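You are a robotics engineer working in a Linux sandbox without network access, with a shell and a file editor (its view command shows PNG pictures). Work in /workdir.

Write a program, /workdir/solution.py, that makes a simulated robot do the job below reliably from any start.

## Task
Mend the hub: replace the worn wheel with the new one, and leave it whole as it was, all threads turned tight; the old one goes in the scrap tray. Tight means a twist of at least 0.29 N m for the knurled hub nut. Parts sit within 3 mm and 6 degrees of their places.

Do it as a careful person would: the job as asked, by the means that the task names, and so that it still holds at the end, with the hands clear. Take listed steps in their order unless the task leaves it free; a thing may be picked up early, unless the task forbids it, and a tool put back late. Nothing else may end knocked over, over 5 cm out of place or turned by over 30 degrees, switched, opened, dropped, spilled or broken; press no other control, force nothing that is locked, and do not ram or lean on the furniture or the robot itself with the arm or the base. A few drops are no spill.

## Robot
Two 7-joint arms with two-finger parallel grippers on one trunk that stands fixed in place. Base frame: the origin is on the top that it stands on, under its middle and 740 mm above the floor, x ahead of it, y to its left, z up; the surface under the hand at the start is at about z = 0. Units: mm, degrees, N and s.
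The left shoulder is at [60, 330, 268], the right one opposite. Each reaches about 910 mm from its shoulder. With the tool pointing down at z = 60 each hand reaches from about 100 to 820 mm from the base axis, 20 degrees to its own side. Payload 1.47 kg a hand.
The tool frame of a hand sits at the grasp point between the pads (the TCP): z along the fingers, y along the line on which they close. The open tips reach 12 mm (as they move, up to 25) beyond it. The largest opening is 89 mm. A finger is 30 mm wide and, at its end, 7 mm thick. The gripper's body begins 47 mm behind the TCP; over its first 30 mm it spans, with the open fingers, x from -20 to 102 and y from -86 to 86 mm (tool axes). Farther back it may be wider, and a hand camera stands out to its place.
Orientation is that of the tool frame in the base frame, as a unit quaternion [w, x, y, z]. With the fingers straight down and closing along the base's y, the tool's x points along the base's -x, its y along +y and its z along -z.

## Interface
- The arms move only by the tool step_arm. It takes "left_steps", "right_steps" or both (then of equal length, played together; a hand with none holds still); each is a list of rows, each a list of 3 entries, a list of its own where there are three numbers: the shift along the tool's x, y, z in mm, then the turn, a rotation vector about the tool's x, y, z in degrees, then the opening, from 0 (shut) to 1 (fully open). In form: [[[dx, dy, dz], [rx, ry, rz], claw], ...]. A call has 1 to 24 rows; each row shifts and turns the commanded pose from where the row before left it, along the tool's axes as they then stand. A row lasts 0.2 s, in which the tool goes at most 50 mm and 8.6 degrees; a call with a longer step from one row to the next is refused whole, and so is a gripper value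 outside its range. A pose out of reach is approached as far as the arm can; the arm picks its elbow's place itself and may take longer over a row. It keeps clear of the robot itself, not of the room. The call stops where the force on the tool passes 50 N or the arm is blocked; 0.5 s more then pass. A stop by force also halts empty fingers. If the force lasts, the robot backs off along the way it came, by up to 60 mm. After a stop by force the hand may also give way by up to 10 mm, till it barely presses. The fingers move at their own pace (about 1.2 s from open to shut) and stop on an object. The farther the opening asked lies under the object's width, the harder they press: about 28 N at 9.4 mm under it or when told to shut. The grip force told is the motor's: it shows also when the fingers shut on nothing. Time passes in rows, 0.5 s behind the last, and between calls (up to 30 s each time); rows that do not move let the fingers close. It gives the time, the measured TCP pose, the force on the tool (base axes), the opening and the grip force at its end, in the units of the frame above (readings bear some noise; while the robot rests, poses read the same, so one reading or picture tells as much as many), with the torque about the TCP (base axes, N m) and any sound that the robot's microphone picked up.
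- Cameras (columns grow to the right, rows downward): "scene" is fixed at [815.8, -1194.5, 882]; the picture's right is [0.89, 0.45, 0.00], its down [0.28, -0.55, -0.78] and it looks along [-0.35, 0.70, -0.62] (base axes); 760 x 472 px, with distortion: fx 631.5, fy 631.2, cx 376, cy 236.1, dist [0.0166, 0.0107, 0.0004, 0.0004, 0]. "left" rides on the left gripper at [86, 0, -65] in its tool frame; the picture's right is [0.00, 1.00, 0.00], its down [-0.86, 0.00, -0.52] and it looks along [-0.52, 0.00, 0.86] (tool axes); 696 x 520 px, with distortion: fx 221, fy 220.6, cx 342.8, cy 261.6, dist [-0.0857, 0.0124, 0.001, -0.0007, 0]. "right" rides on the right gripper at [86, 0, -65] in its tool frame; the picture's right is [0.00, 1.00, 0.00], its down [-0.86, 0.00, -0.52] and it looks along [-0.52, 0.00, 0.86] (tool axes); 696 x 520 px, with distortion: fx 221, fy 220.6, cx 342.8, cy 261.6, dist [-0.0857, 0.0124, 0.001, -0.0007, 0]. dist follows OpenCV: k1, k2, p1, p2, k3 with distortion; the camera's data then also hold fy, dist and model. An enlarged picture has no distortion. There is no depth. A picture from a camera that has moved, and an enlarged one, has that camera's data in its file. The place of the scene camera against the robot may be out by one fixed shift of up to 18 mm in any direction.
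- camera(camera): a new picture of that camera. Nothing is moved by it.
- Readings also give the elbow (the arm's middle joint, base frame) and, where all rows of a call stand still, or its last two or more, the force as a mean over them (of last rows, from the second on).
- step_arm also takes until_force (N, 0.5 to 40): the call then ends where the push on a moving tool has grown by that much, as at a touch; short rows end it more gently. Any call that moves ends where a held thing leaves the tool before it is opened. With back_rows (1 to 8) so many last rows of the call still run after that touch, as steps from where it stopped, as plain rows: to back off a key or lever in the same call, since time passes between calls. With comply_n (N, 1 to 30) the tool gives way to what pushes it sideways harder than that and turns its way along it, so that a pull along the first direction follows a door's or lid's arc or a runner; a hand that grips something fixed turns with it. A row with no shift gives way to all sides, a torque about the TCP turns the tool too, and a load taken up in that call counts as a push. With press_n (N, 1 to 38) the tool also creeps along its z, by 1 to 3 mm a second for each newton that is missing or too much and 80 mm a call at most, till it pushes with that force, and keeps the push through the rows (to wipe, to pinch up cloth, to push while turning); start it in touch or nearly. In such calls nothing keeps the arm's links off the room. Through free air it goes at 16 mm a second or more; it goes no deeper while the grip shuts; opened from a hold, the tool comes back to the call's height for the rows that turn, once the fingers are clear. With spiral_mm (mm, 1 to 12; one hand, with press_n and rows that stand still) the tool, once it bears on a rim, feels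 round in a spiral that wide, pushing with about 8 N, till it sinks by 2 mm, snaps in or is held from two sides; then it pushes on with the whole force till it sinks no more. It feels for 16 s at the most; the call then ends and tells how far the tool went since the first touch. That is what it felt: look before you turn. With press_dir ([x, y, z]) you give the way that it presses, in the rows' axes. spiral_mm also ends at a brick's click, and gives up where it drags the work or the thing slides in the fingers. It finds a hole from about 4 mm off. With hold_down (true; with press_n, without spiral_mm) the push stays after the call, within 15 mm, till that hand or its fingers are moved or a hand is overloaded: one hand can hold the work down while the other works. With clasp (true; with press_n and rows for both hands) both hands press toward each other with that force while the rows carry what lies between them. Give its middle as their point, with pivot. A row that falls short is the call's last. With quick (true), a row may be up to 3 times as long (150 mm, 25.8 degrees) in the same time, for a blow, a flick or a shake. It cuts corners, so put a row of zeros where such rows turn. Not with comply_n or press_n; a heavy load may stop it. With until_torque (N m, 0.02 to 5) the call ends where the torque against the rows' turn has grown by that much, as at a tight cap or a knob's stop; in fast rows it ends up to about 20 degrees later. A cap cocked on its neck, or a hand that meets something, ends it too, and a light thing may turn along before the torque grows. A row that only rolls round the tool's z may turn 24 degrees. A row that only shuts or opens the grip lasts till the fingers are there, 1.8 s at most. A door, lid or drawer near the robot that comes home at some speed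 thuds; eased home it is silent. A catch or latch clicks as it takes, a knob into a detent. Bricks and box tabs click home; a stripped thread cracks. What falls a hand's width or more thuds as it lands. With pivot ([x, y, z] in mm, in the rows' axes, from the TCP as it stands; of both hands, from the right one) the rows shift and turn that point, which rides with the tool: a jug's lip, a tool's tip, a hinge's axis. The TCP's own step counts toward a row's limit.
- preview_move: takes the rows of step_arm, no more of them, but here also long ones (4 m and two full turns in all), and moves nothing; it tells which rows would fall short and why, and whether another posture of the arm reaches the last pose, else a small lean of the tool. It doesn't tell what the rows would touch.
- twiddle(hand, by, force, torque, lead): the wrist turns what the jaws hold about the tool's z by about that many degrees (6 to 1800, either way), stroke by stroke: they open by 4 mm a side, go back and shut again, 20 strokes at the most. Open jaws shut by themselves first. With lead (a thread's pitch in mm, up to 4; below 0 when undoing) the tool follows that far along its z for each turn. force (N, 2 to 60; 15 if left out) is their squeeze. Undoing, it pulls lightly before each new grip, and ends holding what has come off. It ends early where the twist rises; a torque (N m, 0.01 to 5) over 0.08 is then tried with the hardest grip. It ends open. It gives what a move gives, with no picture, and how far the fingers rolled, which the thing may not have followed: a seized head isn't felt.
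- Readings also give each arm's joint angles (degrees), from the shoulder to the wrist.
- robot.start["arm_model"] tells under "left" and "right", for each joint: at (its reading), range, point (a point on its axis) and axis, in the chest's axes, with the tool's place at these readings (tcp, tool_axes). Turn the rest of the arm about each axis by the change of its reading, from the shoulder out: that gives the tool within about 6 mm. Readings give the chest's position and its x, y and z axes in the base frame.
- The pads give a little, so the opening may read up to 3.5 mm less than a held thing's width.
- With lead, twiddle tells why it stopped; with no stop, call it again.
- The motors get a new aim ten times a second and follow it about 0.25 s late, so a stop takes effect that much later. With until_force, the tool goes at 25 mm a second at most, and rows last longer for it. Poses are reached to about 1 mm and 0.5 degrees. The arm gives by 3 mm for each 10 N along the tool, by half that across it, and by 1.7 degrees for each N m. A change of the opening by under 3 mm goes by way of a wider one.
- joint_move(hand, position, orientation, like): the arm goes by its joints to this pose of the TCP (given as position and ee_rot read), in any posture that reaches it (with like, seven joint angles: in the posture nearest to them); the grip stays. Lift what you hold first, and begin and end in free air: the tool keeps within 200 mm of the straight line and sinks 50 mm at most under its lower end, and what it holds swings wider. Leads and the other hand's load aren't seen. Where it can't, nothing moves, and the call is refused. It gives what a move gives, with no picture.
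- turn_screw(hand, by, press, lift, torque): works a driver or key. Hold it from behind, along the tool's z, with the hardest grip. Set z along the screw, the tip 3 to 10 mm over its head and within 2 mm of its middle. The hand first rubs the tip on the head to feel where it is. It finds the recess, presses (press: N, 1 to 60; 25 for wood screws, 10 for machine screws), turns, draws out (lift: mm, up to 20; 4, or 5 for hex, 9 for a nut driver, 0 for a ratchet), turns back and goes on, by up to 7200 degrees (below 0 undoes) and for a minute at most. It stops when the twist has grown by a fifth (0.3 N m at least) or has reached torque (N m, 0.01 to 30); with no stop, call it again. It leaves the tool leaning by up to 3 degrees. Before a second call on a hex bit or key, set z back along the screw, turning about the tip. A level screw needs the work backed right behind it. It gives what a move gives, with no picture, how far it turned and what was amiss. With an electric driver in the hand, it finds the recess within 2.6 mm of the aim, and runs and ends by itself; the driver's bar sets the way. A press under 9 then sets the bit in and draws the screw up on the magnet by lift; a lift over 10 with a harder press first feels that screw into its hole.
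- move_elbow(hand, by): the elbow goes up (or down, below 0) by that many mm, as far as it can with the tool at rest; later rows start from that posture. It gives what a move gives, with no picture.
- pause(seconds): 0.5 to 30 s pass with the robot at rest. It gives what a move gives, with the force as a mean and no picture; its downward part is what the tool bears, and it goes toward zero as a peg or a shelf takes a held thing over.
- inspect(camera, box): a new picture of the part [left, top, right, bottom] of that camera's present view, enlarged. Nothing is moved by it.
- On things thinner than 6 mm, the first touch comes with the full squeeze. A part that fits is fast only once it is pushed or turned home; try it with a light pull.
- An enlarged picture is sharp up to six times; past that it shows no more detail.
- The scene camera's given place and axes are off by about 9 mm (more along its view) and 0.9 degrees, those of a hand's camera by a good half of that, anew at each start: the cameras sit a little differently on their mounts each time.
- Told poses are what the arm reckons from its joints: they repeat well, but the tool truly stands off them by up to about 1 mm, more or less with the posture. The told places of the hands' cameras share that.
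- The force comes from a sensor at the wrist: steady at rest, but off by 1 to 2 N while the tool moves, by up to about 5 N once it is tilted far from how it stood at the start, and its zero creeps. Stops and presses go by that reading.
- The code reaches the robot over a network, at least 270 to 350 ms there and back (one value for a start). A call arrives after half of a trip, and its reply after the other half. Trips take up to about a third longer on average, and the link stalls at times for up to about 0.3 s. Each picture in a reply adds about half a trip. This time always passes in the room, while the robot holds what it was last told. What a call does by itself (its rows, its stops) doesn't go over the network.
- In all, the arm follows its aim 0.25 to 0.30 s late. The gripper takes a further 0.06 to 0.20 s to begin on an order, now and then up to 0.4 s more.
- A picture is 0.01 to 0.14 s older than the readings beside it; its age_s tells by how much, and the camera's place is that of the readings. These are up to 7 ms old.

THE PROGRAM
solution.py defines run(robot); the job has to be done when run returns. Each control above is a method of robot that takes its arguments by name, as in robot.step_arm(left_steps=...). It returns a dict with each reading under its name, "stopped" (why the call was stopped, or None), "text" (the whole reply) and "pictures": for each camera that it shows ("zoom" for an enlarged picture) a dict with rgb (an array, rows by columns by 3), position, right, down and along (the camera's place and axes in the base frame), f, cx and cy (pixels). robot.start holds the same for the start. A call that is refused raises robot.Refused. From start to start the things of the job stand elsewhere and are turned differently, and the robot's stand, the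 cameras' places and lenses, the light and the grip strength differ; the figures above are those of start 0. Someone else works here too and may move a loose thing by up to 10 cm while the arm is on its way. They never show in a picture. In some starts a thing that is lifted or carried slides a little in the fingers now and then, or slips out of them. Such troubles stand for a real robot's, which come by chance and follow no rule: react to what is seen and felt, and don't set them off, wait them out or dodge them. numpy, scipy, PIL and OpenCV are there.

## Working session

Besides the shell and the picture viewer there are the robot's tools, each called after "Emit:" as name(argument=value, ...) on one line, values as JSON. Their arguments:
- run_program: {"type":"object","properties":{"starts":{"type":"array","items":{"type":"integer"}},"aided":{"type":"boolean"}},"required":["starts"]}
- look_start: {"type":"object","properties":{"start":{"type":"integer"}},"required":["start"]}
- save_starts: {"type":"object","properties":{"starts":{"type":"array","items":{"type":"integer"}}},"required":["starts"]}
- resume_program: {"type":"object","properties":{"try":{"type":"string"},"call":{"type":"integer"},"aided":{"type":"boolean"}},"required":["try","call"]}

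Start 0 reads:
time: 0.0
left_position: [317.0, -46.1, 375.0]
left_ee_rot: [0.0, 0.001, 1.0, 0.0]
left_ft_force: [0.0, 0.0, 0.0]
left_wrist_torque: [0.0, 0.0, 0.0]
left_gripper_width: 88.8
left_grip_force: 0.1
left_joint angles: [46.7, -3.8, 8.5, 97.0, 0.6, 86.8, -124.9]
left_elbow: [77.2, 301.0, 564.1]
right_position: [375.8, -528.1, 363.6]
right_ee_rot: [0.001, 0.001, 1.0, -0.001]
right_ft_force: [0.0, 0.0, 0.0]
right_wrist_torque: [0.0, 0.0, 0.0]
right_gripper_width: 88.8
right_grip_force: 0.1
right_joint angles: [-59.9, -22.1, 21.9, 114.7, 8.1, 85.8, 140.1]
right_elbow: [44.1, -263.9, 557.9]
chest position: [0.2, -0.1, 267.9]
chest axes: [[1.0, -0.0002, 0.0], [0.0002, 1.0, 0.0], [0.0, 0.0, 1.0]]
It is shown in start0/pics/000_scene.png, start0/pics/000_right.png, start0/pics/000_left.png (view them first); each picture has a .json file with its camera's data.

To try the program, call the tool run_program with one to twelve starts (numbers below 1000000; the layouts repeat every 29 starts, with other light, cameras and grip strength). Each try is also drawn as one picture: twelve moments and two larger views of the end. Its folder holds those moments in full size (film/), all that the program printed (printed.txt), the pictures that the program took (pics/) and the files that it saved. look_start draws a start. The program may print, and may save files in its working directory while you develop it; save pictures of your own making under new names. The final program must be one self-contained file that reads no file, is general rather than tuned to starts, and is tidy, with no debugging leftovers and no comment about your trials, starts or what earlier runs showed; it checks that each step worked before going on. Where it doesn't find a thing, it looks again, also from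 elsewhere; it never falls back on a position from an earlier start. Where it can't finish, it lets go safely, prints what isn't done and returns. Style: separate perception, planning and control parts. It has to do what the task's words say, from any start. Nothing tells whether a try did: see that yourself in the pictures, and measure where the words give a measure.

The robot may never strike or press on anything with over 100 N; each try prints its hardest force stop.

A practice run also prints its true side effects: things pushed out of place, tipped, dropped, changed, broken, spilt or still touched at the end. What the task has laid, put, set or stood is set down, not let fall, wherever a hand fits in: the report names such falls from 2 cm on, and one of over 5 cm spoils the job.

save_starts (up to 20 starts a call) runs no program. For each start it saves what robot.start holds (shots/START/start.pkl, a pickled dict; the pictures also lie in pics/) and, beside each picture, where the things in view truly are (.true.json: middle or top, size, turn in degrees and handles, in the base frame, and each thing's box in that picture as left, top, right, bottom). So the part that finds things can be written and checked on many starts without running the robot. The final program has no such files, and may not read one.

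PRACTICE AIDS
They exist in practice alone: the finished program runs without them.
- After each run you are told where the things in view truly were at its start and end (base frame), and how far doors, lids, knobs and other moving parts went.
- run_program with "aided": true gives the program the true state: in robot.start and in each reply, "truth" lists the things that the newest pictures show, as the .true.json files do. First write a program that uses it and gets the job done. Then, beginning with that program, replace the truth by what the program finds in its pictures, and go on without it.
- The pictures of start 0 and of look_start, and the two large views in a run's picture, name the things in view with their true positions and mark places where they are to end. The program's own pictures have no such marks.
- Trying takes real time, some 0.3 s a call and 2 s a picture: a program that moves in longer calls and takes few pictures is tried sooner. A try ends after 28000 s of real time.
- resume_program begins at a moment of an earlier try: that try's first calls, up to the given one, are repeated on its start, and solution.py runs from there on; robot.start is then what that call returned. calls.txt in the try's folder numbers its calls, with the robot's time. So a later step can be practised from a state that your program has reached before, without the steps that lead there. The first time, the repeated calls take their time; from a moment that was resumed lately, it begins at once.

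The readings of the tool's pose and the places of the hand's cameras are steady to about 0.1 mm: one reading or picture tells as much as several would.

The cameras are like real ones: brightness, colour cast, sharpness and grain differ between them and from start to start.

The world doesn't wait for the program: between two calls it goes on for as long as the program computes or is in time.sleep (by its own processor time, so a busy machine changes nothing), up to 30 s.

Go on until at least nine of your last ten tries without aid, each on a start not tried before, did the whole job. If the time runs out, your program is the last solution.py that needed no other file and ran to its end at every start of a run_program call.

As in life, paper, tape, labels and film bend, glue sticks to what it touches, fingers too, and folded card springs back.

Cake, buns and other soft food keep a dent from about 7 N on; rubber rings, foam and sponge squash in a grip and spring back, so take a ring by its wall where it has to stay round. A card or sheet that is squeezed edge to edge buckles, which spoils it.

```bash
cd /workdir; ls -laR . | head -50; cat start0/pics/*.json; nproc; free -g
```

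```text
.:
total 16
drwxr-xr-x  4 agent agent 4096 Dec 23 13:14 .
drwxr-xr-x 22 root  root  4096 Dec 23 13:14 ..
drwxr-xr-x  2 agent agent 4096 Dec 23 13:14 pics
drwxr-xr-x  3 agent agent 4096 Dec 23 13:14 start0

./pics:
total 8
drwxr-xr-x 2 agent agent 4096 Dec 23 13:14 .
drwxr-xr-x 4 agent agent 4096 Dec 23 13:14 ..

./start0:
total 12
drwxr-xr-x 3 agent agent 4096 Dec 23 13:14 .
drwxr-xr-x 4 agent agent 4096 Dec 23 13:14 ..
drwxr-xr-x 2 agent agent 4096 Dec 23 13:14 pics

./start0/pics:
total 1336
drwxr-xr-x 2 agent agent   4096 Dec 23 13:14 .
drwxr-xr-x 3 agent agent   4096 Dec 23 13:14 ..
-rw-r--r-- 1 agent agent    271 Jan  1  1970 000_left.json
-rw-r--r-- 1 agent agent 471273 Jan  1  1970 000_left.png
-rw-r--r-- 1 agent agent    273 Jan  1  1970 000_right.json
-rw-r--r-- 1 agent agent 438670 Jan  1  1970 000_right.png
-rw-r--r-- 1 agent agent    273 Jan  1  1970 000_scene.json
-rw-r--r-- 1 agent agent 430012 Jan  1  1970 000_scene.png
{"position": [231.5, -46.1, 439.2], "right": [0.0024, 1.0, 0.0009], "down": [0.8565, -0.0025, 0.5161], "along": [0.5161, -0.0005, -0.8565], "f": 221.0, "cx": 342.8, "cy": 261.6, "fy": 220.6, "dist": [-0.0857, 0.0124, 0.001, -0.0007, 0], "model": "radial", "age_s": 0.021}{"position": [290.0, -526.8, 427.7], "right": [0.0026, 1.0, -0.0009], "down": [0.8557, -0.0017, 0.5175], "along": [0.5175, -0.0022, -0.8557], "f": 221.0, "cx": 342.8, "cy": 261.6, "fy": 220.6, "dist": [-0.0857, 0.0124, 0.001, -0.0007, 0], "model": "radial", "age_s": 0.045}{"position": [815.8, -1194.5, 882.0], "right": [0.8929, 0.4502, 0.0], "down": [0.2798, -0.5549, -0.7835], "along": [-0.3527, 0.6996, -0.6214], "f": 631.5, "cx": 376.0, "cy": 236.1, "fy": 631.2, "dist": [0.0166, 0.0107, 0.0004, 0.0004, 0], "model": "radial", "age_s": 0.023}2
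               total        used        free      shared  buff/cache   available
Mem:               3           0           3           0           0           3
Swap:              0           0           0
```

View /workdir/start0/pics/000_scene.png

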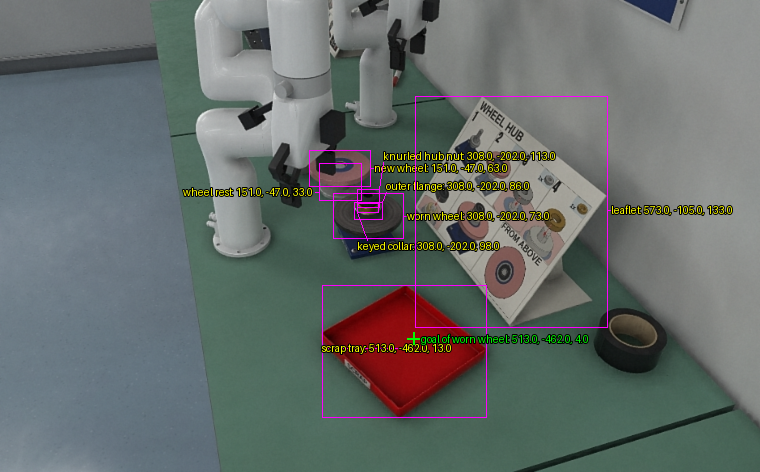

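View /workdir/start0/pics/000_right.png

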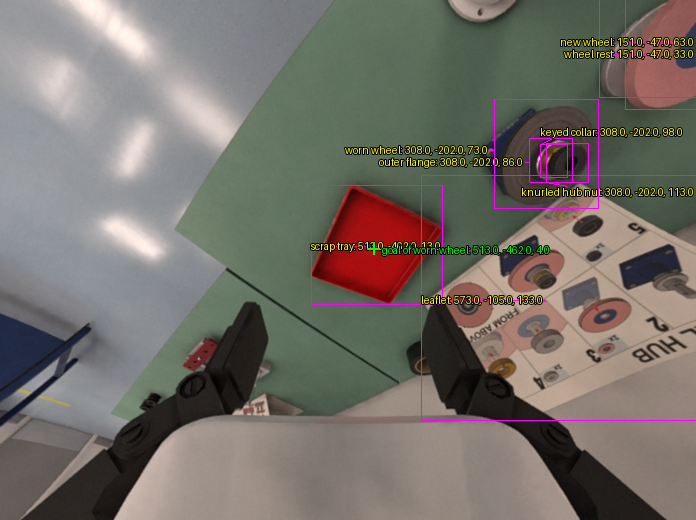

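View /workdir/start0/pics/000_left.png

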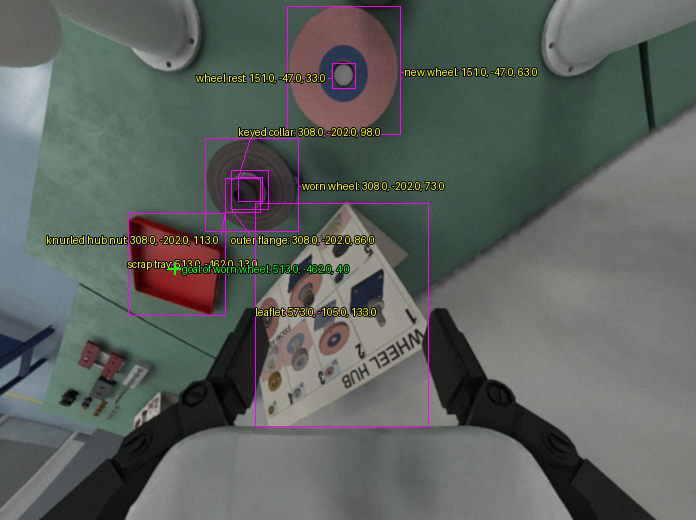

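Emit:
save_starts(starts=[0,1,2,3,4,5,6,7,8,9,10,11,12,13,14,15,16,17,18,19])

```text
shots/0: start.pkl, pics/000_scene.true.json, pics/000_right.true.json, pics/000_left.true.json
shots/1: start.pkl, pics/000_scene.true.json, pics/000_right.true.json, pics/000_left.true.json
shots/2: start.pkl, pics/000_scene.true.json, pics/000_right.true.json, pics/000_left.true.json
shots/3: start.pkl, pics/000_scene.true.json, pics/000_right.true.json, pics/000_left.true.json
shots/4: start.pkl, pics/000_scene.true.json, pics/000_right.true.json, pics/000_left.true.json
shots/5: start.pkl, pics/000_scene.true.json, pics/000_right.true.json, pics/000_left.true.json
shots/6: start.pkl, pics/000_scene.true.json, pics/000_right.true.json, pics/000_left.true.json
shots/7: start.pkl, pics/000_scene.true.json, pics/000_right.true.json, pics/000_left.true.json
shots/8: start.pkl, pics/000_scene.true.json, pics/000_right.true.json, pics/000_left.true.json
shots/9: start.pkl, pics/000_scene.true.json, pics/000_right.true.json, pics/000_left.true.json
shots/10: start.pkl, pics/000_scene.true.json, pics/000_right.true.json, pics/000_left.true.json
shots/11: start.pkl, pics/000_scene.true.json, pics/000_right.true.json, pics/000_left.true.json
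shots/12: start.pkl, pics/000_scene.true.json, pics/000_right.true.json, pics/000_left.true.json
shots/13: start.pkl, pics/000_scene.true.json, pics/000_right.true.json, pics/000_left.true.json
shots/14: start.pkl, pics/000_scene.true.json, pics/000_right.true.json, pics/000_left.true.json
shots/15: start.pkl, pics/000_scene.true.json, pics/000_right.true.json, pics/000_left.true.json
shots/16: start.pkl, pics/000_scene.true.json, pics/000_right.true.json, pics/000_left.true.json
shots/17: start.pkl, pics/000_scene.true.json, pics/000_right.true.json, pics/000_left.true.json
shots/18: start.pkl, pics/000_scene.true.json, pics/000_right.true.json, pics/000_left.true.json
shots/19: start.pkl, pics/000_scene.true.json, pics/000_right.true.json, pics/000_left.true.json
```

Emit:
save_starts(starts=[20,21,22,23,24,25,26,27,28,29,30,31,32,33,34,35,36,37,38,39])

```text
shots/20: start.pkl, pics/000_scene.true.json, pics/000_right.true.json, pics/000_left.true.json
shots/21: start.pkl, pics/000_scene.true.json, pics/000_right.true.json, pics/000_left.true.json
shots/22: start.pkl, pics/000_scene.true.json, pics/000_right.true.json, pics/000_left.true.json
shots/23: start.pkl, pics/000_scene.true.json, pics/000_right.true.json, pics/000_left.true.json
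shots/24: start.pkl, pics/000_scene.true.json, pics/000_right.true.json, pics/000_left.true.json
shots/25: start.pkl, pics/000_scene.true.json, pics/000_right.true.json, pics/000_left.true.json
shots/26: start.pkl, pics/000_scene.true.json, pics/000_right.true.json, pics/000_left.true.json
shots/27: start.pkl, pics/000_scene.true.json, pics/000_right.true.json, pics/000_left.true.json
shots/28: start.pkl, pics/000_scene.true.json, pics/000_right.true.json, pics/000_left.true.json
shots/29: start.pkl, pics/000_scene.true.json, pics/000_right.true.json, pics/000_left.true.json
shots/30: start.pkl, pics/000_scene.true.json, pics/000_right.true.json, pics/000_left.true.json
shots/31: start.pkl, pics/000_scene.true.json, pics/000_right.true.json, pics/000_left.true.json
shots/32: start.pkl, pics/000_scene.true.json, pics/000_right.true.json, pics/000_left.true.json
shots/33: start.pkl, pics/000_scene.true.json, pics/000_right.true.json, pics/000_left.true.json
shots/34: start.pkl, pics/000_scene.true.json, pics/000_right.true.json, pics/000_left.true.json
shots/35: start.pkl, pics/000_scene.true.json, pics/000_right.true.json, pics/000_left.true.json
shots/36: start.pkl, pics/000_scene.true.json, pics/000_right.true.json, pics/000_left.true.json
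shots/37: start.pkl, pics/000_scene.true.json, pics/000_right.true.json, pics/000_left.true.json
shots/38: start.pkl, pics/000_scene.true.json, pics/000_right.true.json, pics/000_left.true.json
shots/39: start.pkl, pics/000_scene.true.json, pics/000_right.true.json, pics/000_left.true.json
```

```bash
cd /workdir; ls -R shots/0; cat shots/0/pics/000_scene.true.json; echo; python3 -c "
import pickle
d=pickle.load(open('shots/0/start.pkl','rb'))
for k,v in d.items():
    if k=='pictures':
        for c,p in v.items(): print(c,{a:(b if a!='rgb' else b.shape) for a,b in p.items()})
    else: print(k,repr(v))
"; python3 -c "import cv2,scipy,numpy,sys;print(cv2.__version__,scipy.__version__,numpy.__version__,sys.version)"; pip list 2>/dev/null
```

```text
shots/0:
pics
start.pkl

shots/0/pics:
000_left.json
000_left.png
000_left.true.json
000_right.json
000_right.png
000_right.true.json
000_scene.json
000_scene.png
000_scene.true.json
{"time_s": 0.0, "things": [{"name": "new wheel", "centre": [151.0, -47.0, 63.0], "size": [150.0, 150.0, 13.0], "yaw": -10.0, "tilt": 0, "foot_top_z": [56.0, 69.0], "box": [309, 150, 370, 186]}, {"name": "outer flange", "centre": [308.0, -202.0, 86.0], "size": [58.0, 58.0, 14.0], "yaw": -45.0, "tilt": 0, "foot_top_z": [79.0, 93.0], "box": [354, 202, 382, 219]}, {"name": "keyed collar", "centre": [308.0, -202.0, 98.0], "size": [44.0, 44.0, 10.0], "yaw": -45.0, "tilt": 0, "foot_top_z": [93.0, 103.0], "box": [357, 203, 378, 212]}, {"name": "knurled hub nut", "centre": [308.0, -202.0, 113.0], "size": [48.0, 48.0, 19.0], "yaw": -45.0, "tilt": 0, "foot_top_z": [103.0, 122.0], "box": [357, 189, 379, 207]}, {"name": "worn wheel", "centre": [308.0, -202.0, 73.0], "size": [150.0, 150.0, 13.0], "yaw": -45.0, "tilt": 0, "foot_top_z": [66.0, 79.0], "box": [333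, 193, 403, 238]}, {"name": "scrap", "top": [513.0, -462.0, 4.0], "size": [214.0, 204.0], "yaw": -24.0}, {"name": "scrap tray", "centre": [513.0, -462.0, 13.0], "size": [220.0, 210.0, 26.0], "yaw": -24.0, "tilt": 0, "foot_top_z": [0.0, 26.0], "box": [322, 285, 486, 417]}, {"name": "wheel rest", "centre": [151.0, -47.0, 33.0], "size": [104.0, 104.0, 65.0], "yaw": -10.0, "tilt": 0, "foot_top_z": [0.0, 65.0], "box": [319, 163, 361, 200]}, {"name": "leaflet", "centre": [573.0, -105.0, 133.0], "size": [420.0, 193.0, 265.0], "yaw": -41.0, "tilt": 0, "foot_top_z": [0.0, 265.0], "box": [415, 96, 607, 327]}]}
stopped None
text 'time: 0.0\nleft_position: [317.0, -46.1, 375.0]\nleft_ee_rot: [0.0, 0.001, 1.0, 0.0]\nleft_ft_force: [0.0, 0.0, 0.0]\nleft_wrist_torque: [0.0, 0.0, 0.0]\nleft_gripper_width: 88.8\nleft_grip_force: 0.1\nleft_joint angles: [46.7, -3.8, 8.5, 97.0, 0.6, 86.8, -124.9]\nleft_elbow: [77.2, 301.0, 564.1]\nright_position: [375.8, -528.1, 363.6]\nright_ee_rot: [0.001, 0.001, 1.0, -0.001]\nright_ft_force: [0.0, 0.0, 0.0]\nright_wrist_torque: [0.0, 0.0, 0.0]\nright_gripper_width: 88.8\nright_grip_force: 0.1\nright_joint angles: [-59.9, -22.1, 21.9, 114.7, 8.1, 85.8, 140.1]\nright_elbow: [44.1, -263.9, 557.9]\nchest position: [0.2, -0.1, 267.9]\nchest axes: [[1.0, -0.0002, 0.0], [0.0002, 1.0, 0.0], [0.0, 0.0, 1.0]]'
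time 0.0
left_position [317.0, -46.1, 375.0]
left_ee_rot [0.0, 0.001, 1.0, 0.0]
left_ft_force [0.0, 0.0, 0.0]
left_wrist_torque [0.0, 0.0, 0.0]
left_gripper_width 88.8
left_grip_force 0.1
left_joint angles [46.7, -3.8, 8.5, 97.0, 0.6, 86.8, -124.9]
left_elbow [77.2, 301.0, 564.1]
right_position [375.8, -528.1, 363.6]
right_ee_rot [0.001, 0.001, 1.0, -0.001]
right_ft_force [0.0, 0.0, 0.0]
right_wrist_torque [0.0, 0.0, 0.0]
right_gripper_width 88.8
right_grip_force 0.1
right_joint angles [-59.9, -22.1, 21.9, 114.7, 8.1, 85.8, 140.1]
right_elbow [44.1, -263.9, 557.9]
chest position [0.2, -0.1, 267.9]
chest axes [[1.0, -0.0002, 0.0], [0.0002, 1.0, 0.0], [0.0, 0.0, 1.0]]
scene {'position': array([  815.8, -1194.5,   882. ]), 'right': array([0.8929, 0.4502, 0.    ]), 'down': array([ 0.2798, -0.5549, -0.7835]), 'along': array([-0.3527,  0.6996, -0.6214]), 'f': 631.5, 'cx': 376.0, 'cy': 236.1, 'fy': 631.2, 'dist': array([0.0166, 0.0107, 0.0004, 0.0004, 0.    ]), 'model': 'radial', 'age_s': 0.023, 'rgb': (472, 760, 3)}
right {'position': array([ 290. , -526.8,  427.7]), 'right': array([ 2.6e-03,  1.0e+00, -9.0e-04]), 'down': array([ 0.8557, -0.0017,  0.5175]), 'along': array([ 0.5175, -0.0022, -0.8557]), 'f': 221.0, 'cx': 342.8, 'cy': 261.6, 'fy': 220.6, 'dist': array([-0.0857,  0.0124,  0.001 , -0.0007,  0.    ]), 'model': 'radial', 'age_s': 0.045, 'rgb': (520, 696, 3)}
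left {'position': array([231.5, -46.1, 439.2]), 'right': array([2.4e-03, 1.0e+00, 9.0e-04]), 'down': array([ 0.8565, -0.0025,  0.5161]), 'along': array([ 5.161e-01, -5.000e-04, -8.565e-01]), 'f': 221.0, 'cx': 342.8, 'cy': 261.6, 'fy': 220.6, 'dist': array([-0.0857,  0.0124,  0.001 , -0.0007,  0.    ]), 'model': 'radial', 'age_s': 0.021, 'rgb': (520, 696, 3)}
arm_model {'left': {'at': [46.71, -3.81, 8.53, 97.0, 0.56, 86.77, -124.86], 'range': [[-175.0, 175.0], [-116.0, 118.0], [-175.0, 175.0], [-3.0, 181.0], [-175.0, 175.0], [-95.0, 178.0], [-175.0, 175.0]], 'point': [[60.0, 330.0, 0.0], [60.0, 330.0, 0.0], [46.7, 344.2, 292.4], [76.5, 301.1, 295.8], [273.6, 16.3, 353.8], [273.6, 16.3, 353.8], [317.0, -46.0, 256.8]], 'axis': [[0.0, 0.0, -1.0], [0.7279, 0.6857, 0.0], [0.0455, -0.0483, -0.9978], [0.8213, 0.5705, 0.0098], [-0.57, 0.8197, 0.0565], [0.821, 0.5709, 0.0001], [0.0, -0.0002, 1.0]], 'slides': [False, False, False, False, False, False, False], 'tcp': [317.0, -46.0, 107.0], 'tool_axes': [[-1.0, 0.0009, 0.0], [0.0009, 1.0, 0.0002], [0.0, 0.0002, -1.0]]}, 'right': {'at': [-59.91, -22.06, 21.95, 114.72, 8.07, 85.79, 140.06], 'range': [[-175.0, 175.0], [-116.0, 118.0], [-175.0, 175.0], [-3.0, 181.0], [-175.0, 175.0], [-95.0, 178.0], [-175.0, 175.0]], 'point': [[60.0, -330.0, 0.0], [60.0, -330.0, 0.0], [4.8, -234.8, 271.6], [44.4, -264.0, 289.9], [317.3, -478.8, 342.1], [317.3, -478.8, 342.1], [375.6, -527.8, 245.2]], 'axis': [[0.0, 0.0, 1.0], [0.8653, 0.5013, 0.0], [-0.1883, 0.325, 0.9268], [0.6289, 0.7647, -0.1404], [0.764, -0.6413, -0.0711], [0.6429, 0.7659, -0.0004], [0.0015, -0.0018, -1.0]], 'slides': [False, False, False, False, False, False, False], 'tcp': [375.9, -528.1, 95.4], 'tool_axes': [[-1.0, 0.0012, -0.0015], [0.0012, 1.0, -0.0018], [0.0015, -0.0018, -1.0]]}}
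4.12.0 1.16.1 2.3.5 3.13.15 (main, Aug  5 2026, 12:25:43) [GCC 15.3.0]
```

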